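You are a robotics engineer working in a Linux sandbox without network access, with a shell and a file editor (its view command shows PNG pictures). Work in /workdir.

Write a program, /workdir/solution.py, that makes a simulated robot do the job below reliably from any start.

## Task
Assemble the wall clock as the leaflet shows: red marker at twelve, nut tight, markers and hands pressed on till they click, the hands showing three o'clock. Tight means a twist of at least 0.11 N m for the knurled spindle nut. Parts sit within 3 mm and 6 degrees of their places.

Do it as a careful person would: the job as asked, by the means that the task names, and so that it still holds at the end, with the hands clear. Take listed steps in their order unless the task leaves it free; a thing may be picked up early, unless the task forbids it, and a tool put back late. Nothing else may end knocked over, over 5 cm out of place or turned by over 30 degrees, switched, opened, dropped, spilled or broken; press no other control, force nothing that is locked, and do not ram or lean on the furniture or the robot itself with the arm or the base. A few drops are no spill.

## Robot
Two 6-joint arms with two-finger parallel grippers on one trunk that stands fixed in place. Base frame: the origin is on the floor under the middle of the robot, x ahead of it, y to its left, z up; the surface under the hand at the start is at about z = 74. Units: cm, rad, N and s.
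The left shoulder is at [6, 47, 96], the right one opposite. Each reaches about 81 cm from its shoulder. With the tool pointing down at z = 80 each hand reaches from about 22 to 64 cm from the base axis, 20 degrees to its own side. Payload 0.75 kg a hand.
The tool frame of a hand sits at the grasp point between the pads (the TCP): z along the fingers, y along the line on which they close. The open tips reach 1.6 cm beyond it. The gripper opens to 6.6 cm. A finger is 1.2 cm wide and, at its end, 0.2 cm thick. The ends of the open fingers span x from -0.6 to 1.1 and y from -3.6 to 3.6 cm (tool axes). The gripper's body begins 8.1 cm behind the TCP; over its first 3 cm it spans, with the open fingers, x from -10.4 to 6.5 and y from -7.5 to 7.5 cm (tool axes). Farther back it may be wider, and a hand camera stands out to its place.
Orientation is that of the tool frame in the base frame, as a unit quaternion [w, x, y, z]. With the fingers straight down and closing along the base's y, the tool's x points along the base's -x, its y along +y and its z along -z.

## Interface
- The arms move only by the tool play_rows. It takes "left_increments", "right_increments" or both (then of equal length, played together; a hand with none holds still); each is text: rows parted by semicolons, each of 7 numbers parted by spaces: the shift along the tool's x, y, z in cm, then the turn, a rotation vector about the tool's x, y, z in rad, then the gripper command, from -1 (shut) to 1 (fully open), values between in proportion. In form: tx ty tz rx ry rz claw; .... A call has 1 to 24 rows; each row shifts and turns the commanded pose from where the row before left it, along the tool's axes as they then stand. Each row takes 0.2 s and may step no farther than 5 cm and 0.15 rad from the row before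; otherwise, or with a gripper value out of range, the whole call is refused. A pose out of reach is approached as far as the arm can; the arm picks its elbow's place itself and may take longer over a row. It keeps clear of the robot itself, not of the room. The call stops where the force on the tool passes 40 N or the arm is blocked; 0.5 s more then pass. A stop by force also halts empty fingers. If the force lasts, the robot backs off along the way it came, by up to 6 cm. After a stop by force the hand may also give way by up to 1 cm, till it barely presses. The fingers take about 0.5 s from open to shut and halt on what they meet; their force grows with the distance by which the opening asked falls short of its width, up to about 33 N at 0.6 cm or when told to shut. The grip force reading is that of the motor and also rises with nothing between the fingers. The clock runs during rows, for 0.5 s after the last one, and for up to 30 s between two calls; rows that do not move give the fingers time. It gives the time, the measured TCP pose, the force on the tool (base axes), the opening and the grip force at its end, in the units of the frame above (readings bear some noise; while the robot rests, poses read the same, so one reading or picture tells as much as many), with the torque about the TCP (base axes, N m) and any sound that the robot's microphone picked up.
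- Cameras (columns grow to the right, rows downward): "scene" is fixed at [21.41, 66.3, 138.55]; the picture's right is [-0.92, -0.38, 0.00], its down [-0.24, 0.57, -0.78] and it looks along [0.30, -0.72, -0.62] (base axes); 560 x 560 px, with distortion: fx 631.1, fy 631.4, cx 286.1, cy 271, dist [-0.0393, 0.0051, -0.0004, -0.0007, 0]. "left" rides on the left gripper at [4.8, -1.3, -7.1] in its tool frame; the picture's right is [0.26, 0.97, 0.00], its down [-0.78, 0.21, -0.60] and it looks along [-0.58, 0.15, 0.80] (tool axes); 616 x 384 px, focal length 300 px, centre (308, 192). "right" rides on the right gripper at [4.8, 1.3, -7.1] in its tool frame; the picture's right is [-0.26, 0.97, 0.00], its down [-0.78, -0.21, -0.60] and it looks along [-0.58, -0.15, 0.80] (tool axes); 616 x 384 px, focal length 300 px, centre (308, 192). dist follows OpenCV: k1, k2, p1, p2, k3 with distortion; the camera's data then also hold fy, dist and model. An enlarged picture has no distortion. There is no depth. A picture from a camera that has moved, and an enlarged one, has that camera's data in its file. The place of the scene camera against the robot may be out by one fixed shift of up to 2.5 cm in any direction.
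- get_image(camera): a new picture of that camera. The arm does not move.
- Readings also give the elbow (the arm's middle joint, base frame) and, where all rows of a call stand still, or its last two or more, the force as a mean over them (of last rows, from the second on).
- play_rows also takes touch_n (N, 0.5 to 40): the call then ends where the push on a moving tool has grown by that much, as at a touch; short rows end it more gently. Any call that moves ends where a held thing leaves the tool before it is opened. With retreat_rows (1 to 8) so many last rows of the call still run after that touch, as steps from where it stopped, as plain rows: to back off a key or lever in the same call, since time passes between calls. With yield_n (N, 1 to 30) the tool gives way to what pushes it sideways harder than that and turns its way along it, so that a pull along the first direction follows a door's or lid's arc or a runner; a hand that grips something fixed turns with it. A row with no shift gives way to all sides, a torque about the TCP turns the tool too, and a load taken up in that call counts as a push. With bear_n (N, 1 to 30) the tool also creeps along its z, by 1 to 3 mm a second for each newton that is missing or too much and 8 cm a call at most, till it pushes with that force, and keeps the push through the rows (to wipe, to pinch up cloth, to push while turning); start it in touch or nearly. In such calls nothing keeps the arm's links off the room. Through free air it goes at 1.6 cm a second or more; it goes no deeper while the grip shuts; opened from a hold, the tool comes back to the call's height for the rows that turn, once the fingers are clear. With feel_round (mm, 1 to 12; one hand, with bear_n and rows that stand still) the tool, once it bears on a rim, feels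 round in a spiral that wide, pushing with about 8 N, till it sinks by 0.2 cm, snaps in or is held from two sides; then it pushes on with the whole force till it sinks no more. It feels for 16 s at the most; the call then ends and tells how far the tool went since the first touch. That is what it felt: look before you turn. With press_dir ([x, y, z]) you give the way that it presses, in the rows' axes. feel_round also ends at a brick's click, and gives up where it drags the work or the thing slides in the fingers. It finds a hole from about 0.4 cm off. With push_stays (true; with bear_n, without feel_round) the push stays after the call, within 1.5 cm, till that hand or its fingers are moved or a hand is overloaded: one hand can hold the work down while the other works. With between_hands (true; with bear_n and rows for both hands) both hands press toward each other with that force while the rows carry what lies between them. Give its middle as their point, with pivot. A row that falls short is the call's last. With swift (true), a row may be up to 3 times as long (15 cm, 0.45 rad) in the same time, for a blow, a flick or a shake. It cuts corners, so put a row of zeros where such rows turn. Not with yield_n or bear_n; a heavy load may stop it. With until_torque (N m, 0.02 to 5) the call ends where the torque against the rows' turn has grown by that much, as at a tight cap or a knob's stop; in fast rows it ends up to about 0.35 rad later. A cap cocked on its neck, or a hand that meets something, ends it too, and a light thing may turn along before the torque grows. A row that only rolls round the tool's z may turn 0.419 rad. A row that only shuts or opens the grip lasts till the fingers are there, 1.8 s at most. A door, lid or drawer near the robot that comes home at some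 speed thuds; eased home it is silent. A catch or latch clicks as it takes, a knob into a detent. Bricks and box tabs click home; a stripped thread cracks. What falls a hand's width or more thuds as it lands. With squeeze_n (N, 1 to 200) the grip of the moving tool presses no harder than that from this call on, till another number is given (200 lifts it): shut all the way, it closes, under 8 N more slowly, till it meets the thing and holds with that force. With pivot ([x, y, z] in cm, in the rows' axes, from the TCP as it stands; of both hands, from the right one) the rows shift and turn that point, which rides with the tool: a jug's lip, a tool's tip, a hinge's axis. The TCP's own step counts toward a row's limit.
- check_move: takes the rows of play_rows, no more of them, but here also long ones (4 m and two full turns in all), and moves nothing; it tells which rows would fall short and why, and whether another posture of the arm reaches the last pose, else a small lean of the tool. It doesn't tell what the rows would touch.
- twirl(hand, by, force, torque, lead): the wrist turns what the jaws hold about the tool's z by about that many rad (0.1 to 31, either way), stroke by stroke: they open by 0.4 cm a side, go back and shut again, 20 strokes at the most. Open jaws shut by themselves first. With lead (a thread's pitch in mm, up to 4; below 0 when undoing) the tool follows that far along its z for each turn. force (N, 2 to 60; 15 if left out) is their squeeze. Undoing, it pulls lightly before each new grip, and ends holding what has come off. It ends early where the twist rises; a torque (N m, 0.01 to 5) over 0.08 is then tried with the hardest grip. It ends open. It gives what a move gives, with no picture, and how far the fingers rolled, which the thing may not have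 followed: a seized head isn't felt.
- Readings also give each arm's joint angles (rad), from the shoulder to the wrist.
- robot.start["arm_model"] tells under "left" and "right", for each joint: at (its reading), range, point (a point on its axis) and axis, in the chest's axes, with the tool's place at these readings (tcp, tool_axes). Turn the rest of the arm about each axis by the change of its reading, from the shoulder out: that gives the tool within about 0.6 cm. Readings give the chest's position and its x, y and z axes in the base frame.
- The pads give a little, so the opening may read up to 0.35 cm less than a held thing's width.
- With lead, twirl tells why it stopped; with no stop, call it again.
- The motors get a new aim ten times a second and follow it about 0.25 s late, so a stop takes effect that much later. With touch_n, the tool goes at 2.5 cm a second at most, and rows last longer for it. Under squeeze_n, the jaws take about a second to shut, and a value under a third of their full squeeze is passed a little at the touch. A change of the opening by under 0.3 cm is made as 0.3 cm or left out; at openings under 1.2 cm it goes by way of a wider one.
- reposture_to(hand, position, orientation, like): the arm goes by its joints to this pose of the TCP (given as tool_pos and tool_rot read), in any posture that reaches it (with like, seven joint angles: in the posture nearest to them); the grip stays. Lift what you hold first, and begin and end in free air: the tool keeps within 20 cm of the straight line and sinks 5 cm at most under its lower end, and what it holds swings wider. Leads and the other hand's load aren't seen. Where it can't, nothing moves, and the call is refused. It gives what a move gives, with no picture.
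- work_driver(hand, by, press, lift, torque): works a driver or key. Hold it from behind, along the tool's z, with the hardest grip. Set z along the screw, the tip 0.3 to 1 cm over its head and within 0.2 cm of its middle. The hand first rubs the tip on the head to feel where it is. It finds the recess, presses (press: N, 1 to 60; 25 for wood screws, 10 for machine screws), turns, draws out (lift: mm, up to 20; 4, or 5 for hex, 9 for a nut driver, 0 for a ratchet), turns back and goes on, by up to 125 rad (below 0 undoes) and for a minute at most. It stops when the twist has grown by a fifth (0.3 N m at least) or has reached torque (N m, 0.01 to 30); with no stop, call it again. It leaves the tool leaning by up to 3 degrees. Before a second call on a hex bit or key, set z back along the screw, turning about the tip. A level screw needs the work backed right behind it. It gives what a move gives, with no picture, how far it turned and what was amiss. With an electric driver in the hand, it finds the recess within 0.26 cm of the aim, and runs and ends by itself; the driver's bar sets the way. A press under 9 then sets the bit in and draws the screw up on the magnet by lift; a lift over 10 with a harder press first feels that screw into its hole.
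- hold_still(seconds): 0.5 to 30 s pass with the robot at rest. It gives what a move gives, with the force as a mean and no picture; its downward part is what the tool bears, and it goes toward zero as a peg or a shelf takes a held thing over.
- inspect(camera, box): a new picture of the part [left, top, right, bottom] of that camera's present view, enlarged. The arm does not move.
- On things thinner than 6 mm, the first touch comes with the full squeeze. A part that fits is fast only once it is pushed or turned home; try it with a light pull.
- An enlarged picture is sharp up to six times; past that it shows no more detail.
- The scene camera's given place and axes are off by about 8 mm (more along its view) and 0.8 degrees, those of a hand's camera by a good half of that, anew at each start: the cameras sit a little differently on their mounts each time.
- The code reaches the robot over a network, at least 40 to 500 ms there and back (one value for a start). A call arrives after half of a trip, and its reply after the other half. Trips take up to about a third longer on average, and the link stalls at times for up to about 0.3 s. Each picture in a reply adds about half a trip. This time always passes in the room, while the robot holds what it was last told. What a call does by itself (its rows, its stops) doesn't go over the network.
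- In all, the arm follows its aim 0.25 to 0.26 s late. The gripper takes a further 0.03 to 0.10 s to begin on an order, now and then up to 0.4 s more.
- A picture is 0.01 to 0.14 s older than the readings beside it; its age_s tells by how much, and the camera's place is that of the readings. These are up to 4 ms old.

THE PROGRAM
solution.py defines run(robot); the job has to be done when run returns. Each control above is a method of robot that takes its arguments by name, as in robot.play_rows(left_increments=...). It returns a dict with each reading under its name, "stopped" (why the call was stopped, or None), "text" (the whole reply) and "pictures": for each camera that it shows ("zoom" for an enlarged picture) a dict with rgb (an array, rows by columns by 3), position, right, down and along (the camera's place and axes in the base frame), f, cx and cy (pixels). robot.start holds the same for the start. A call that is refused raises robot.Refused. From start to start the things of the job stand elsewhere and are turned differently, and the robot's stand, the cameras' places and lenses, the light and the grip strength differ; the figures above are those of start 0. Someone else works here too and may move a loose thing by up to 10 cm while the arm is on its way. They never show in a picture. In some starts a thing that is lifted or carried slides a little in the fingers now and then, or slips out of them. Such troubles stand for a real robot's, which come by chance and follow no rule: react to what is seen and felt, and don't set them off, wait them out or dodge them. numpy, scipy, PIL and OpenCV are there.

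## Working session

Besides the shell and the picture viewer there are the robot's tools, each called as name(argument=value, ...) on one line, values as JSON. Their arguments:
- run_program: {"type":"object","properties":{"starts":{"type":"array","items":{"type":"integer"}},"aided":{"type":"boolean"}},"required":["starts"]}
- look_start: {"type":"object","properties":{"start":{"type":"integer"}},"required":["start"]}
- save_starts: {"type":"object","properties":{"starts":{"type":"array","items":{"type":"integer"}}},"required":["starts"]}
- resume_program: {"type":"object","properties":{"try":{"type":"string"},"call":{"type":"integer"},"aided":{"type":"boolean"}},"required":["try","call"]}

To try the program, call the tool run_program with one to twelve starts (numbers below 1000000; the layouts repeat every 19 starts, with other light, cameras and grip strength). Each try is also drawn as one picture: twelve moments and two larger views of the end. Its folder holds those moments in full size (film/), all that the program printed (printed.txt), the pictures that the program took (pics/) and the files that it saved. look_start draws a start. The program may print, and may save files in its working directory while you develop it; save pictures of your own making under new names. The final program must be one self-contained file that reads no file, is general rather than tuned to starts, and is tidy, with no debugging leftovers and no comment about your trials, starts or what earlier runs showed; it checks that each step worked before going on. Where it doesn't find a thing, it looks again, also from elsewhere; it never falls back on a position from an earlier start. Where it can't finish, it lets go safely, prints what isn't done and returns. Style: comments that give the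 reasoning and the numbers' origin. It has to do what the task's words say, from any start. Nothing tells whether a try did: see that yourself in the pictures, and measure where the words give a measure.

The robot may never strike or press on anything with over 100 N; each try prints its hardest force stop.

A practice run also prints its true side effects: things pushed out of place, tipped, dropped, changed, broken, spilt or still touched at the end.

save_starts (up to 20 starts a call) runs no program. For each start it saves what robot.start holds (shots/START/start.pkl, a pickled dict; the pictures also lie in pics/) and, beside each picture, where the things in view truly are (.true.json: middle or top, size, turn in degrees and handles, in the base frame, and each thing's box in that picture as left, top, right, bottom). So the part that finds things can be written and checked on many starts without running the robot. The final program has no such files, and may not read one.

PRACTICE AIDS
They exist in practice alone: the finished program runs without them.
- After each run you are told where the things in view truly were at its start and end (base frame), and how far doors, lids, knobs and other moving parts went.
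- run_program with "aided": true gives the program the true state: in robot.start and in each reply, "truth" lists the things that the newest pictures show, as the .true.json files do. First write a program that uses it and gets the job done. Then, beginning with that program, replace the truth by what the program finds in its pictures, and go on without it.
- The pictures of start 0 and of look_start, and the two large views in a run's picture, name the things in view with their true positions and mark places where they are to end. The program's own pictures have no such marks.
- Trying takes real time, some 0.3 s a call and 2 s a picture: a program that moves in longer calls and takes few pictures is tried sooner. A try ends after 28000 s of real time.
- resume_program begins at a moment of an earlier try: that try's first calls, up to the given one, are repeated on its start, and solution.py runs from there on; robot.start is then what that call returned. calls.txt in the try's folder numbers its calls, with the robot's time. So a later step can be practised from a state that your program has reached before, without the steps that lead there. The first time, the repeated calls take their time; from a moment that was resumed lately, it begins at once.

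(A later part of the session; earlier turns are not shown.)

```bash
cd /workdir; cat dev/src/50_dial.py dev/src/55_parts.py dev/src/60_cell.py
```

```text
# --------------------------------------------------------------------------
# The dial
# --------------------------------------------------------------------------

SQUARE_HOURS = {"blue": 9, "green": 6, "yellow": 3, "red": 12}      # as the leaflet shows

# Where the parts on the spindle sit when fitted, in the dial's frame.
SEATS = {"rosette": np.eye(4), "nut": pose(UP * 0.8),
         "hour hand": pose(UP * 1.9) @ turn(2, -90), "minute hand": pose(UP * 2.9)}
SPINDLE = 3.7
NUT_TRAVEL = 0.7              # the nut meets its thread this far over its seat


def socket(hour):
    """A socket's mouth in the dial's frame: z up from the face, x toward twelve."""
    return turn(2, -30 * hour) @ pose([SOCKET_RING, 0, 0])


def fit_points(view, points, uv, T):
    """The pose near T at which these points fall on these pixels, and their misses."""
    def misses(x):
        return (view.project(apply(T @ twist(x), points)) - uv).ravel()
    fit = least_squares(misses, np.zeros(6), loss="soft_l1", f_scale=0.5, x_scale=[1, 1, 1, 0.1, 0.1, 0.1])
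    return T @ twist(fit.x), norm(fit.fun.reshape(-1, 2), axis=1)


def dark_spots(view):
    """Middles of the compact dark spots that lie on a bright ground."""
    bright = view.rgb.max(2).astype(np.float32)
    white = np.percentile(bright, 97)
    size = int(view.f * 0.15) | 1
    ground = cv2.morphologyEx(cv2.GaussianBlur(bright, (0, 0), 1), cv2.MORPH_CLOSE, np.ones((size, size)))
    dark = ((bright < 0.6 * ground) & (ground > 0.7 * white)).astype(np.uint8)
    spots = []
    for contour in cv2.findContours(dark, cv2.RETR_LIST, cv2.CHAIN_APPROX_NONE)[0]:
        hull = cv2.convexHull(contour)
        m = cv2.moments(hull)
        if m["m00"] > 25 and cv2.contourArea(contour) > 0.85 * m["m00"] and view.shows(hull[:, 0]).all():
            spots.append([m["m10"] / m["m00"], m["m01"] / m["m00"]])
    return np.array(spots).reshape(-1, 2)


def find_sockets(view, level):
    """The dial's pose, but for whole hours, from its ring of empty sockets."""
    uv = dark_spots(view)
    if len(uv) < 8:
        return None, 0
    spots = view.on_plane(uv, pose(UP * level))
    ring = np.array([socket(hour)[:3, 3] for hour in range(12)])
    best = (0, None, None)
    # Try each pair of spots as neighbours (4.7 cm apart) or as next but one (9 cm).
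    for a in spots:
        for b in spots:
            for hour in (1, 2):
                side = ring[hour] - ring[0]
                if abs(norm(b - a) / norm(side) - 1) < 0.2:
                    R = turn(2, heading(b - a) - heading(side))
                    scale = norm(b - a) / norm(side)
                    T = pose(a - apply(R, scale * ring[0])) @ R
                    gaps = norm(apply(T, scale * ring)[:, None] - spots, axis=2)
                    score = np.maximum(1.5 - gaps.min(1), 0).sum()
                    if score > best[0]:
                        best = (score, raised(T, level), gaps)
    _, T, gaps = best
    if T is None or (gaps.min(1) < 1.5).sum() < 7:
        return None, 0
    hours, nearest = np.flatnonzero(gaps.min(1) < 1.5), gaps.argmin(1)
    for _ in range(3):
        T, misses = fit_points(view, ring[hours], uv[nearest[hours]], T)
        gaps = norm(view.project(apply(T, ring))[:, None] - uv, axis=2)
        hours, nearest = np.flatnonzero(gaps.min(1) < view.f / 200), gaps.argmin(1)
        if len(hours) < 7:
            return None, 0
    return T, len(hours)


class Dial:
    """The dial, known again by its terrazzo pattern once markers fill its sockets."""

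    HALF, SCALE = 12, 20          # the map spans 24 cm at 0.5 mm a pixel

    def __init__(self, view, T):
        # Numerals stand 6.4 cm out, at the quarters only. All are of one
        # height, so the two figures of "12" spread the widest.
        flat, valid = view.flat(T, self.HALF, self.SCALE)
        bright = flat.max(2)
        y, x = np.nonzero((bright < 0.68 * np.median(bright[100:-100, 100:-100])) & (valid > 0))
        spots = self.from_map(np.c_[x, y])
        ink = [spots[norm(spots - socket(hour)[:3, 3] * 6.4 / SOCKET_RING, axis=1) < 1.4]
               for hour in range(12)]
        quarters = max((range(k, 12, 3) for k in range(3)), key=lambda hours: min(len(ink[h]) for h in hours))
        if min(len(ink[hour]) for hour in quarters) < 60:
            raise Trouble("the numerals are not all in view")
        *_, (second, _), (widest, twelve) = sorted((ink[hour].var(0).sum(), hour) for hour in quarters)
        if widest < 1.25 * second:
            raise Trouble("no numeral is clearly the twelve")
        self.pose = T @ turn(2, -30 * twelve)
        self.points, self.looks = self.features(view, self.pose, DIAL_RADIUS - 0.5)

    def from_map(self, uv, half=HALF):
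        uv = np.reshape(uv, (-1, 2)) / self.SCALE
        return np.c_[uv[:, 0] - half, half - uv[:, 1], np.zeros(len(uv))]

    def features(self, view, T, radius):
        half = int(radius) + 2
        flat, valid = view.flat(T, half, self.SCALE)
        # The chips are pale; each one's darkest colour channel shows it best.
        keys, looks = cv2.SIFT_create(contrastThreshold=0.02, enable_precise_upscale=True).detectAndCompute(
            flat.min(2), cv2.erode(valid, np.ones((7, 7))))
        if not keys:
            return np.zeros((0, 3)), None
        points = self.from_map([key.pt for key in keys], half)
        inside = norm(points, axis=1) < radius
        return points[inside], looks[inside]

    def locate(self, view, least=20):
        """The dial's pose by at `least` so many chips in this view, or None."""
        T = self.pose
        # First search wide, as it may have been moved; then lay the picture
        # on the pose found, where the pattern has its true shape.
        for radius, miss in ((DIAL_RADIUS + 6, 0.6), (DIAL_RADIUS, 0.15)):
            points, looks = self.features(view, T, radius)
            if len(points) < least:
                return None
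            pairs = np.array([(a.trainIdx, a.queryIdx) for a, b in
                              cv2.BFMatcher().knnMatch(looks, self.looks, k=2)
                              if a.distance < 0.8 * b.distance]).reshape(-1, 2)
            if len(pairs) < least:
                return None
            known, seen = self.points[pairs[:, 0]], points[pairs[:, 1]]
            _, agree = cv2.findHomography(known[:, :2], seen[:, :2], cv2.RANSAC, miss)
            agree = agree[:, 0] > 0
            if agree.sum() < least:
                return None
            uv = view.project(apply(T, seen[agree]))
            (x, y), spin = self.rigid(known[agree], seen[agree])
            T, misses = fit_points(view, known[agree], uv, T @ pose([x, y, 0]) @ turn(2, spin))
        return T if np.median(misses) < view.f / 200 else None

    @staticmethod
    def rigid(a, b):
        a, b = a[:, 0] + 1j * a[:, 1], b[:, 0] + 1j * b[:, 1]
        spin = np.angle(np.vdot(a - a.mean(), b - b.mean()))
        shift = b.mean() - a.mean() * np.exp(1j * spin)
        return (shift.real, shift.imag), deg(spin)
# --------------------------------------------------------------------------
# The parts: how they can lie, how they are told apart, how they are held
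# --------------------------------------------------------------------------

MARKERS, HANDS = ("round", "square"), ("hour hand", "minute hand")
# Slack in a fit. One picture tells height and tilt poorly, so these are left
# free only for a part that fits no way of resting: it leans on something.
RESTING, LEANING = [0.5, 0.5, 0.03, 0.5, 0.5, 20], [0.5, 0.5, 0.6, 25, 25, 20]


class Part:
    """A part, and where it is (None while that is not known)."""

    def __init__(self, kind, colour):
        self.kind, self.colour = kind, colour
        self.name = f"{colour} {kind}" + " marker" * (kind in MARKERS)
        self.pieces = SHAPES[kind]
        self.width, self.height = np.ptp(self.pieces[0], axis=0)[1:]
        self.pose = None
        self.place = None         # in the dial's frame, once it has been put there
        self.clicked, self.done, self.tries = False, False, 0

    def middle(self, T=None):
        """The middle of the head, disc or hub."""
        return apply(self.pose if T is None else T, UP * self.height / 2)

    def points(self, T=None):
        return apply(self.pose if T is None else T, np.vstack(self.pieces))

    def slabs(self):
        return [bounds(apply(self.pose, piece)) for piece in self.pieces]

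    def lying(self, floor, yaw):
        """Its pose when it lies by itself with its middle over the point `floor`."""
        if self.kind not in MARKERS:
            return pose(floor) @ turn(2, yaw)
        return (pose(floor + UP * self.width / 2) @ turn(2, yaw) @ turn(1, 90)
                @ pose(-UP * self.height / 2))

    def standing(self, floor, yaw):
        """A marker's pose on the flat end of its peg; it takes a tilt of 11 degrees to topple."""
        return pose(floor + UP * PEG) @ turn(2, yaw)

    def spins(self):
        """The turns about its axis that leave it looking the same."""
        step = 360 if self.kind in HANDS else 90 if self.kind == "square" else 15
        return np.array([turn(2, angle) for angle in range(0, 360, step)])

    def holds(self, cramped=False):
        """The ways to hold it: grip pose in its frame, and what each is worth less."""
        beyond = pose(UP * 0.3)           # the tips pass the gripped spot by this much
        if self.kind in MARKERS and cramped:
            # Against a wall: off its middle, askew, or with one finger passing it closely.
            grips = ([pose(UP * z) @ pointing(0, side * tilt) for z in (0.25, 1.2)
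                      for tilt in (55, 70, 85, 100, 125) for side in (-1, 1)]
                     + [pose([x, 0, 0.2]) @ turn(0, side) @ turn(1, tilt)
                        for side in (-90, 90) for x in (-0.4, 0.4) for tilt in (-25, 0, 25)])
            return [(grip @ turn(2, skew) @ pose([0, y, 0.3]), 0.9 + 2 * abs(y) + 0.03 * abs(skew))
                    for grip in grips for y, skew in ((0, 0), (-0.22, 0), (0.22, 0), (0, -18), (0, 18))]
        if self.kind in MARKERS:
            # A lying marker is stood up by taking it aslant and setting it
            # down aslant, the two slants making 90 degrees. The wider angles
            # only shift it, as does a hold between head and peg's end.
            sides = (20, 30, 40, 46, 50, 54, 70, 90, 110, 130, -40, -70, -90, -110, -140)
            return ([(pose(UP * 0.92) @ pointing(0, tilt) @ beyond, 0.0) for tilt in sides]
                    + [(pose(UP * 0.2) @ turn(0, side) @ turn(1, tilt) @ beyond, 0.6)
                       for side in (-90, 90) for tilt in (-25, 0, 25)])
        holds = []
        for yaw in range(0, 360, 15) if self.kind in HANDS else [0]:
            # The tips stay over a hand's blade, unless they pass on both sides of it.
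            high = self.kind in HANDS and abs(wrap(yaw, 180)) > 15
            for tilt in (-20, 0, 10, 20, 30, 38, 46):
                z = (0.5 if high else 0.2) + 0.3 * np.cos(rad(tilt)) + 0.5 * abs(np.sin(rad(tilt)))
                holds.append((pose(UP * z) @ pointing(yaw, tilt) @ beyond, 0.6 * high))
        return holds

    def grip_width(self, hold):
        """How wide it is between the fingers."""
        return np.ptp(np.vstack(self.pieces)[:, 2]) if abs(hold[2, 1]) > 0.7 else self.width

    def fit(self, view, T, slack, reaches=(20, 10, 6, 4, 3, 2)):
        """The outline score and its pose, as this view shows it near T."""
        sights = [(view, self.pieces)]
        T = fit_outline(sights, self.colour, T, slack, reaches)
        if self.kind == "round" and abs(T[2, 2]) < 0.7:
            # Its roll can't be seen; keep y level, as the fingers will close along it.
            T = T @ turn(2, heading(T[2, :2]) + 180)
        return outline_score(sights, self.colour, T), T

    def resting(self, view, uv, levels, supports):
        """All the poses in which it could rest under pixel `uv`."""
        step = 6 if self.kind in HANDS else 15 if self.kind in MARKERS else 360
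        for name, level in levels.items():
            floor = view.on_plane(uv, pose(UP * (level + self.height / 2)))[0] + UP * level
            low, high = (ground(floor, supports, margin) for margin in (-1, 1))
            if self.kind not in MARKERS and name == "post" or min(abs(level - low), abs(level - high)) < 0.2:
                yield from (self.lying(floor, yaw) for yaw in range(0, 360, step))
                if self.kind in MARKERS:
                    # It may stand in a rack's hole, loose in a socket, or on its peg or its head.
                    ends = ([np.eye(4)] if name == "rack" else
                            [pose(UP * PEG), pose(UP * self.height) @ turn(0, 180)]
                            + [pose(UP * PROUD)] * (name == "dial"))
                    for end in ends:
                        floor = view.on_plane(uv, pose(UP * (level + self.middle(end)[2])))[0] + UP * level
                        yield from (pose(floor) @ turn(2, yaw) @ end
                                    for yaw in (range(0, 90, step) if self.kind == "square" else [0]))

    def recognise(self, view, poses, slack=RESTING):
        """The score and pose of the best fit that starts from one of these poses."""
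        rough = sorted((align(view, self.pieces, self.colour, T) for T in poses), key=lambda fit: -fit[0])
        # In doubt take it to be the higher, on its post: the hand then stays clear of it.
        return max((self.fit(view, T, slack) for _, T in rough[:6]), default=(0, None),
                   key=lambda fit: fit[0] + 0.04 * fit[1][2, 3])


def disc(size):
    return cv2.getStructuringElement(cv2.MORPH_ELLIPSE, (int(size) | 1, int(size) | 1))


def spots(view, colour, width, level):
    """Points at `level` where there is a patch of this colour, about `width` across."""
    plane, half, scale = pose([*view.camera[:2, 3], level]), 32, 8
    like, valid = view.flat(plane, half, scale, view.likeness(colour))
    # Drop what is under 1.1 cm across (holes, blades, chips) or over 6 cm.
    like = cv2.morphologyEx(cv2.GaussianBlur(like, (0, 0), 1.5), cv2.MORPH_OPEN, disc(1.1 * scale))
    like -= cv2.morphologyEx(like, cv2.MORPH_OPEN, disc(6 * scale))
    like = cv2.filter2D(like, -1, disc(width * scale) / disc(width * scale).sum())
    # The parts stand out by 0.45 or more, mostly by 0.7.
    peaks = (like == cv2.dilate(like, disc(2.4 * scale))) & (like > 0.4)
    v, u = np.nonzero(peaks & (cv2.erode(valid, disc(3 * scale)) > 0))
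    return apply(plane, np.c_[u / scale - half, half - v / scale, 0 * u])
# --------------------------------------------------------------------------
# Getting about, and getting to know the arms
# --------------------------------------------------------------------------

TABLE = 74.0
# The work board with its two racks, in the board's frame: z up from its top,
# x away from the robot. Some parts wait on posts.
BOARD, BOARD_HALF = 0.9, (17.1, 40.25)
RACK, RACK_HALF, RACK_PLACES = 1.5, (4.8, 7.5), ((-4.8, 24.0), (-4.8, -23.45))
POST = 1.0
# The robot stands on a platform, 8 cm high and ending at x = 14.5. By
# check_move it lets the gripper come no nearer to that than 4 cm.
PLATFORM = slab(pose([-35.5, 0, TABLE + 8 + 4]), 50 + 4, 100)


class Cell:
    """The arms and all that is known of the things round them."""

    def __init__(self, robot):
        self.robot = robot
        self.arms = [Arm(robot, "left"), Arm(robot, "right")]
        self.level = TABLE + BOARD
        self.dial = self.board = None
        self.lost_at = None       # where a part was last known to be, till it has been searched for
        self.posts, self.random = [], np.random.default_rng(0)
        self.parts = ([Part("square", colour) for colour in SQUARE_HOURS] + [Part("round", "black") for _ in range(8)]
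                      + [Part("rosette", "orange"), Part("nut", "brass"),
                         Part("hour hand", "black"), Part("minute hand", "teal")])

    def supports(self):
        """All that a part may rest on."""
        return ([slab(pose(UP * (self.level - BOARD)), 500, 500), slab(self.board, *BOARD_HALF),
                 slab(self.dial.pose, 0, 0, DIAL_RADIUS)]
                + [slab(self.board @ pose([*place, RACK]), *RACK_HALF) for place in RACK_PLACES])

    def obstacles(self, without=None):
        if self.board is None:
            return [slab(pose(UP * (self.level + 9)), 500, 500)]
        leaflet = slab(self.board @ pose([BOARD_HALF[0] + 2, 0, 0]) @ turn(1, -72), 30, 60)
        return (self.supports() + [PLATFORM, leaflet, slab(self.dial.pose @ pose(UP * SPINDLE), 0, 0, 0.3)]
                + [bounds(apply(self.board, post)) for post in self.posts]
                + [s for part in self.parts if part is not without and part.pose is not None for s in part.slabs()])

    def recognise(self, part, view, point, slack=RESTING):
        """The score and pose of a part that may rest in any way where the view shows `point`."""
        levels = {"table": self.level - BOARD, "board": self.level, "post": self.level + POST,
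                  "rack": self.level + RACK, "dial": self.dial.pose[2, 3]}
        view.screens = self.supports()[2:]
        return part.recognise(view, part.resting(view, view.project(point), levels, self.supports()), slack)

    def see(self, part, view):
        """Take a part's pose afresh from a close view; False if that doesn't show it there."""
        view.screens = self.supports()[2:]
        score, T = part.recognise(view, [part.pose @ turn(2, yaw) for yaw in (0, -8, 8)])
        # It may have rolled or fallen, or be on another level than it seemed from afar.
        for slack, margin in ((RESTING, 0.05), (LEANING, 0.15)):
            if score + margin < 1:
                other, there = self.recognise(part, view, part.middle(), slack)
                if other > max(score + margin, SURE):
                    score, T = other, there
        if score > LIKELY:
            part.pose = T
        return score > LIKELY

    def travel(self, arm, grip, load=np.zeros((0, 3))):
        """Take the hand to a pose in free air, in an arc as high as need be."""
        for other in self.arms:
            if other is not arm and not other.parked:
                self.park(other)
        self.arc(arm, arm.joints(grip), load)

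    def arc(self, arm, goal, load=np.zeros((0, 3))):
        hull, slabs = np.vstack([BODY, finger_skin(arm.width), load]), self.obstacles()

        def room(q):
            return clearance(apply(arm.grip(q), hull), slabs)

        for _ in range(2):
            arm.anchor()
            start, arm.parked = arm.command(), False
            # The arm cuts corners and sags, so on the way it needs more room than at rest.
            needed = 3.0 if np.abs(goal - start).max() > 0.3 else min(2.0, room(start), room(goal)) - 0.3
            for lift in np.arange(0, 0.6, 0.05):
                up = -lift * SHOULDER
                if min(room(q + up) for q in np.linspace(start, goal, 14)) > needed:
                    break
            # Always arrive from above: the shoulder then hangs only about 0.008 rad low.
            stops = [start, start + up, goal + up - 1.2 * STICKING * SHOULDER, goal - 0.008 * SHOULDER]
            arm.swing(stops if lift else stops[1:])
            if not arm.astray():
                break
        arm.sag = np.clip(-arm.lag()[1], 0.005, 0.014)

    def park(self, arm):
        self.arc(arm, arm.joints(pose([36, arm.sign * 44, self.level + 24]) @ pointing(0)))
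        arm.parked = True

    def viewpoints(self, arm, point, distances, tilts, above=10.0, room=2.0):
        """Poses in reach and in the clear from which the camera faces `point`, the nearest first."""
        hull, slabs = np.vstack([BODY, finger_skin(FULL_WIDTH)]), self.obstacles()
        grips = np.array([arm.facing(point, distance, yaw, tilt, above)
                          for distance in distances for tilt in tilts for yaw in range(0, 360, 20)])
        return sorted((grip for grip in grips[arm.reaches(grips)] if clearance(apply(grip, hull), slabs) > room),
                      key=lambda grip: norm(arm.joints(grip) - arm.posture()))

    def move_board(self, T):
        for part in self.parts:
            if part.pose is not None and part.place is None:
                part.pose = T @ inv(self.board) @ part.pose
        self.board = T

    def follow_dial(self, view, least=20):
        """Take the dial's pose from this view, if it shows it; what is fitted goes along."""
        T = self.dial.locate(view, least)
        if T is None:
            return False
        for part in self.parts:
            if part.place is not None:
                part.pose = T @ part.place
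        self.dial.pose = T
        return True

    def refind_dial(self, arm, load=np.zeros((0, 3))):
        """Look for the dial from higher up, and then 10 cm to each side."""
        for x, y in ((0, 0), (0, 10), (0, -10), (-10, 0), (10, 0)):
            for grip in self.viewpoints(arm, self.dial.pose[:3, 3] + [x, y, 0], [27], [-25, -5], 14)[:1]:
                self.travel(arm, grip, load)
                if self.follow_dial(arm.look()):
                    return
        raise Trouble("the dial is not to be seen")

    def find_dial(self):
        """Search the table for the ring of sockets, and map the dial from right above."""
        face = self.level + DIAL_HEIGHT
        for arm in self.arms[::-1]:
            for x, y in ((44, 0), (44, -14), (44, 14), (32, 0), (56, 0), (44, -28), (44, 28)):
                middle = np.array([x, y, face])
                for attempt in range(4):
                    grips = self.viewpoints(arm, middle, [36], [-25], 12)
                    if not grips:
                        break
                    self.travel(arm, grips[min(attempt // 2 * 2, len(grips) - 1)])
                    view = arm.look(apply(pose(middle), drum((DIAL_RADIUS + 2, 0))) if attempt else None)
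                    T, count = find_sockets(view, face)
                    if T is None:
                        break
                    middle = T[:3, 3]
                    if attempt and count >= 10:
                        with suppress(Trouble):
                            self.dial = Dial(view, T)
                            return
        raise Trouble("the dial was not found")

    def dial_sightings(self, arm, count):
        """The dial as seen from postures that differ as much as they can."""
        grips = self.viewpoints(arm, self.dial.pose[:3, 3], [20, 27, 34], [-45, -25, -5, 12, 28])
        postures = np.array([arm.joints(grip) for grip in grips])
        # The big joints have the smaller sweeps, so they count for more.
        scaled = postures * [4, 3, 2, 1.5, 1.5, 0.7]
        chosen = [0]
        while len(chosen) <= count:
            chosen.append(norm(scaled[:, None] - scaled[chosen], axis=2).min(1).argmax())
        left, sightings = [grips[k] for k in chosen[1:]], []
        while left:
            left.sort(key=lambda grip: np.abs(arm.joints(grip) - arm.posture()).max())
            self.travel(arm, left.pop(0))
            view = arm.look(apply(self.dial.pose, drum((DIAL_RADIUS + 2, 0))))
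            T = self.dial.locate(view)
            if T is not None:
                sightings.append((view.posture, inv(view.camera) @ T))
        return sightings

    def calibrate(self):
        """Find the errors of both arms' readings, those that make the dial stand still; False if none do."""
        sightings = [self.dial_sightings(arm, 12) for arm in self.arms]
        if min(map(len, sightings)) < 8:
            return False
        spread = np.r_[[0.03] * 6, [0.5] * 3, [0.5] * 3, [0.03] * 3]

        def misses(x):
            dial = inv(self.dial.pose @ twist(x[30:]))
            # A sighting is good to about 0.4 mm and 0.1 degree.
            return np.concatenate(
                [untwist(dial @ arm.camera(q, e) @ seen) / np.repeat([0.04, rad(0.1)], 3)
                 for arm, e, own in zip(self.arms, x[:30].reshape(2, 15), sightings) for q, seen in own]
                + [x[:30] / np.tile(spread, 2)])

        fit = least_squares(misses, np.zeros(36), x_scale="jac")
        fit = least_squares(misses, fit.x, x_scale="jac", loss="soft_l1", f_scale=2)
        # More than two stray sightings mean that the dial was moved meanwhile.
        if (norm(fit.fun[:-30].reshape(-1, 6), axis=1) > 10).sum() > 2:
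            return False
        self.dial.pose = self.dial.pose @ twist(fit.x[30:])
        for arm, errors in zip(self.arms, fit.x[:30].reshape(2, 15)):
            arm.errors = errors
        self.level = self.dial.pose[2, 3] - DIAL_HEIGHT
        return True

    def prepare(self):
        """Get to know the fingers, the dial and the arms."""
        for arm in self.arms:
            # The black fingers show best over a bare part of the table.
            for x, y in ((28, 38), (24, 48), (24, 28), (40, 50)):
                self.travel(arm, arm.facing([x, arm.sign * y, TABLE], 24, 0, -20))
                if arm.find_fingers():
                    break
            else:
                raise Trouble(f"the {arm.side} fingers were not made out")
        for _ in range(3):
            self.find_dial()
            if self.calibrate():
                return
        raise Trouble("the arms could not be calibrated")
```

```bash
cd /workdir; cat dev/src/65_survey.py dev/src/70_plan.py
```

```text
# --------------------------------------------------------------------------
# Finding the board and the parts
# --------------------------------------------------------------------------

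class Survey:
    """One search for the parts whose place is not known; each round looks from new places."""

    # All of the table between the robot's platform and the leaflet.
    WHOLE = box(np.arange(24, 71, 3), np.arange(-54, 52, 3), [TABLE + BOARD])

    def __init__(self, cell):
        self.cell, self.eyes = cell, []

    def missing(self):
        return [part for part in self.cell.parts if part.pose is None]

    def search(self, near=None):
        """Look round the point `near`, if given, and then everywhere, till all are found."""
        for count, where in enumerate(("near", "near") * (near is not None) + ("table", "board", "table")):
            if not self.missing():
                break
            area = self.WHOLE
            if where == "near":
                # A thing may have been moved by 10 cm.
                area = area[norm((area - near)[:, :2], axis=1) < 13]
            elif where == "board" and self.cell.board is not None:
                area = area[gaps(area, [slab(self.cell.board, *BOARD_HALF)])[0][0] < 0]
            views, close_ups = self.photograph(area)
            if self.find_board(views):
                self.name(close_ups, RESTING, SURE)
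                if count:
                    # With more freedom, other things too fit fairly well.
                    self.name(close_ups, LEANING, 0.88)

    def tour(self, area):
        """Arms and poses that between them show all of the area from above."""
        options = []
        for arm in self.cell.arms:
            frame = View(self.cell.robot.start["pictures"][arm.side], arm.eye)
            frame.hidden = frame.cover(fingers(0, 6.7), np.eye(4), 25)
            frame.hidden[:15], frame.hidden[-15:], frame.hidden[:, :15], frame.hidden[:, -15:] = 1, 1, 1, 1
            aims = box([30, 44, 58], arm.sign * np.arange(-3, 46, 12), [self.cell.level])
            # Scattered, so that a second search doesn't just repeat the first.
            for aim in aims + self.cell.random.uniform(-2, 2, aims.shape) * [1, 1, 0]:
                for grip in self.cell.viewpoints(arm, aim, [32], [-28], 14):
                    eye = (grip @ arm.eye)[:3, 3]
                    if all(norm(eye - other) > 7 for other in self.eyes):
                        # Seen more aslant than 37 degrees, a marker may hide behind a rack.
                        steep = norm((area - eye)[:, :2], axis=1) < 0.75 * (eye[2] - self.cell.level)
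                        options.append((arm, grip, steep & frame.shows(frame.project(apply(inv(grip), area)))))
        unseen, tour = np.ones(len(area), bool), []
        while options:
            arm, grip, shown = max(options, key=lambda option: (option[2] & unseen).sum())
            if (shown & unseen).sum() < 0.012 * len(area):
                break
            unseen &= ~shown
            tour.append((arm, grip))
            self.eyes.append((grip @ arm.eye)[:3, 3])
        return sorted(tour, key=lambda stop: (stop[0].sign, stop[0].joints(stop[1])[5]))

    def photograph(self, area):
        """Views of the area, and close-ups of all in it that may be a missing part."""
        cell, views, close_ups = self.cell, [], []
        first_time = cell.board is None
        for arm, grip in self.tour(area):
            arm.open_to(0)
            cell.travel(arm, grip)
            view = arm.look()
            views.append(view)
            # From this far, a sliver of the dial would give a poor pose.
            cell.follow_dial(view, 80)
            # Known things need no second look, nor does the dial while it is bare.
            known = np.array([cell.dial.pose[:3, 3]] + [part.middle() for part in cell.parts if part.pose is not None])
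            known = view.on_plane(view.project(known), pose(UP * (cell.level + 1.2)))[:, :2]
            taken = []
            for colour, width in {part.colour: part.width for part in self.missing()[::-1]}.items():
                for point in spots(view, colour, width, cell.level + 1.2):
                    on_dial = norm(view.on_plane(view.project(point), cell.dial.pose)) < DIAL_RADIUS
                    seen = sum(c == colour and norm(p - point) < 1.2 for _, c, p in close_ups)
                    if (norm((area - point)[:, :2], axis=1).min() > 3 or seen > 1 or on_dial and first_time
                            or norm(known - point[:2], axis=1).min() < 0.9):
                        continue
                    if not any(norm(p - point) < 1.2 for _, p in taken):
                        taken.append((arm.look(point + drum((3.4, 0))), point))
                    close_ups.append((min(taken, key=lambda t: norm(t[1] - point))[0], colour, point))
        return views, close_ups

    def find_board(self, views):
        """Place the board by its two wooden racks; if it has moved, so has all on it."""
        cell = self.cell
        racks = [box([-RACK_HALF[0], RACK_HALF[0]], [-RACK_HALF[1], RACK_HALF[1]], [0, RACK]) + [*place, 0]
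                 for place in RACK_PLACES]
        sights, slack = [(view, racks) for view in views], [2, 2, 0.02, 0.01, 0.01, 5]
        guesses = [] if cell.board is None else [cell.board]
        plane = pose([45, 0, cell.level + RACK])
        like, valid = np.array([view.flat(plane, 50, 4, view.likeness("wood").clip(0, 1)) for view in views]).swapaxes(0, 1)
        wood = cv2.blur((like * valid).sum(0) / np.maximum(valid.sum(0), 1), (50, 50))
        wood[:, :100] = wood[:, 300:] = 0
        middles = []
        for _ in racks:
            v, u = np.unravel_index(wood.argmax(), wood.shape)
            middles.append(apply(plane, [u / 4 - 50, 50 - v / 4, -RACK]))
            cv2.circle(wood, (int(u), int(v)), 80, 0, -1)
        right, left = sorted(middles, key=lambda middle: middle[1])
        guesses.append(pose(left) @ turn(2, heading(left - right) - 90) @ pose([*-np.array(RACK_PLACES[0]), 0]))
        for guess in guesses:
            T = fit_outline(sights, "wood", guess, slack, (20, 10, 6, 3, 2))
            if outline_score(sights, "wood", T) > 0.75:
                if cell.board is None or norm(apply(T, racks) - apply(cell.board, racks), axis=2).max() > 0.7:
                    cell.move_board(T)
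                break
        return cell.board is not None

    def name(self, close_ups, slack, least):
        """Give each missing part the best-fitting sighting that no other part has."""
        fits = [(*self.cell.recognise(part, view, point, slack), part.name) for view, colour, point in close_ups
                for part in {part.kind: part for part in self.missing() if part.colour == colour}.values()]
        for score, T, name in sorted(fits, key=lambda fit: -fit[0]):
            others = [part.middle() for part in self.cell.parts if part.pose is not None]
            for part in [part for part in self.missing() if part.name == name][:1]:
                if score > least and all(norm(part.middle(T) - other) > 1.3 for other in others):
                    part.pose = T
# --------------------------------------------------------------------------
# Choosing arm, hold and way
# --------------------------------------------------------------------------

HOVER = 4.0                   # the hand comes in from this high above its work
GAP = 0.42                    # between each open finger and the part
# The room that the hand must have. A plan under way is not given up for the
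# millimetre or two by which a grasp comes out differently.
STRICT, LENIENT = 0.08, -0.25


class Planner:
    """Weighs the ways to move one part. A cost of 1 is about as bad as one more regrasp."""

    def __init__(self, cell, part, least=STRICT):
        self.cell, self.part, self.least = cell, part, least
        self.slabs = np.array(cell.obstacles(without=part))

    def crowding(self, grip, width):
        """The cost of how close the hand comes to things at this pose."""
        distance = gaps(grip[:3, 3], self.slabs)[0][:, 0]
        beside, over = gaps(apply(grip, finger_skin(width)), self.slabs[distance < 10])
        # The tips are meant to come close to what lies under them.
        room = signed_distance(beside, over + 0.4 * (over.min(1, keepdims=True) > 0.03)).min()
        if room > self.least:
            room = min(room, clearance(apply(grip, BODY), self.slabs[distance < 22]) - 0.3)
        return 3 * max(0.5 - room, 0) if room > self.least else np.inf

    def best(self, arm, hold, poses, limit=np.inf):
        """Of these poses of the part and their like, the cheapest to hold it at, if under `limit`."""
        poses = (np.reshape(poses, (-1, 1, 4, 4)) @ self.part.spins()).reshape(-1, 4, 4)
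        grips = poses @ hold
        # The fingers point down to within 60 degrees and close nearly level.
        upright = (grips[:, 2, 2] < -0.5) & (np.abs(grips[:, 2, 1]) < 0.24)
        poses, grips, found = poses[upright], grips[upright], (np.inf, None)
        if len(poses):
            costs = arm.strain(grips, HOVER) + 2 * np.abs(grips[:, 2, 1])
            for k in np.argsort(costs):
                if costs[k] >= limit:
                    break
                cost = costs[k] + self.crowding(grips[k], self.part.grip_width(hold) + 2 * GAP)
                if cost < limit:
                    limit, found = cost, (cost, poses[k])
        return found

    def ways(self, poses, holds):
        """(cost, arm, hold) for each way to have it in hand at one of these poses."""
        ways = [(self.best(arm, hold, poses)[0] + extra, arm, hold)
                for arm in self.cell.arms for hold, extra in holds]
        return sorted((way for way in ways if way[0] < np.inf), key=lambda way: way[0])

    def cheapest(self, ways, poses, limit=np.inf):
        """Of `ways`, the one that also serves best at one of these poses."""
        found = (np.inf, None, None)
        for cost, arm, hold in ways:
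            if cost < limit:
                cost += self.best(arm, hold, poses, limit - cost)[0]
                if cost < limit:
                    limit, found = cost, (cost, arm, hold)
        return found

    def free_places(self):
        """Poses, at random, in which the part would rest on one level and well clear of all else."""
        part, supports, random = self.part, self.cell.supports(), self.cell.random
        for x, y, yaw in random.uniform([27, -36, 0], [62, 36, 360], (2500, 3)):
            floor = np.array([x, y, 0])
            floor[2] = ground(floor, supports[:2])
            T = part.lying(floor, yaw)
            beside, over = gaps(part.points(T)[::3], self.slabs)
            inside, outside = beside.max(1) < -1, beside.min(1) > 1
            if (inside & (over.min(1) > -0.01) | outside & (beside.min(1) > 2 * (over.min(1) < 0))).all():
                yield T, 0.0
                if part.kind in MARKERS:
                    yield part.standing(floor, yaw), 0.4

    def stopover(self, picks, puts, limit=np.inf):
        """The best place to set it down on its way: cost, arm, hold and that place."""
        found = (np.inf, None, None, None)
        for count, (T, extra) in enumerate(self.free_places()):
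            if count > 400 and limit < np.inf:
                break
            extra += 0.005 * norm((T - self.part.pose)[:3, 3])
            cost, arm, hold = self.cheapest(picks, [T], limit - extra - puts[0][0])
            cost += extra
            if cost < limit:
                cost += self.cheapest(puts, [T], limit - cost)[0]
            if cost < limit:
                limit, found = cost, (cost, arm, hold, T)
        return found

    def haven(self, arm, hold):
        """A good place nearby to set down what the arm holds, or None."""
        found = (np.inf, None)
        for T, extra in islice(self.free_places(), 400):
            extra += 0.02 * norm((T - arm.grip())[:3, 3])
            cost, T = self.best(arm, hold, [T], found[0] - extra)
            if T is not None:
                found = (cost + extra, T)
        return found[1]

    def picks(self):
        """The ways to take it from where it is."""
        ways = self.ways([self.part.pose], self.part.holds())
        if self.part.kind in MARKERS and (not ways or ways[0][0] > 1):
            ways += self.ways([self.part.pose], self.part.holds(cramped=True))
        return sorted(ways, key=lambda way: way[0])[:12]

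    def aside(self, picks):
        """A move to any place where it is easy to get at."""
        easy = [(0, arm, hold) for arm in self.cell.arms for hold, _ in self.part.holds()
                if 40 < angle_between(hold[:3, 2], -UP) < 60 and hold[0, 2] > 0]
        return self.stopover(picks, easy) if picks else (np.inf, None, None, None)

    def plan(self, goals):
        """Cost, arm, hold, and a place to stop over at (None if it can go straight to a goal)."""
        # The camera must see under a marker that is to be fitted.
        holds = [(hold, extra) for hold, extra in self.part.holds() if self.part.kind not in MARKERS or hold[0, 2] > 0]
        picks, puts = self.picks(), self.ways(goals, holds)
        if not picks or not puts:
            return np.inf, None, None, None
        direct = self.cheapest(puts, [self.part.pose])
        if direct[0] > 1 + picks[0][0] + puts[0][0]:
            cost, *move = self.stopover(picks, puts, direct[0] - 1)
            if cost < np.inf:
                return cost + 1, *move
        if direct[0] == np.inf:
            cost, *move = self.aside(picks)
            return cost + 2, *move
        return *direct, None
```

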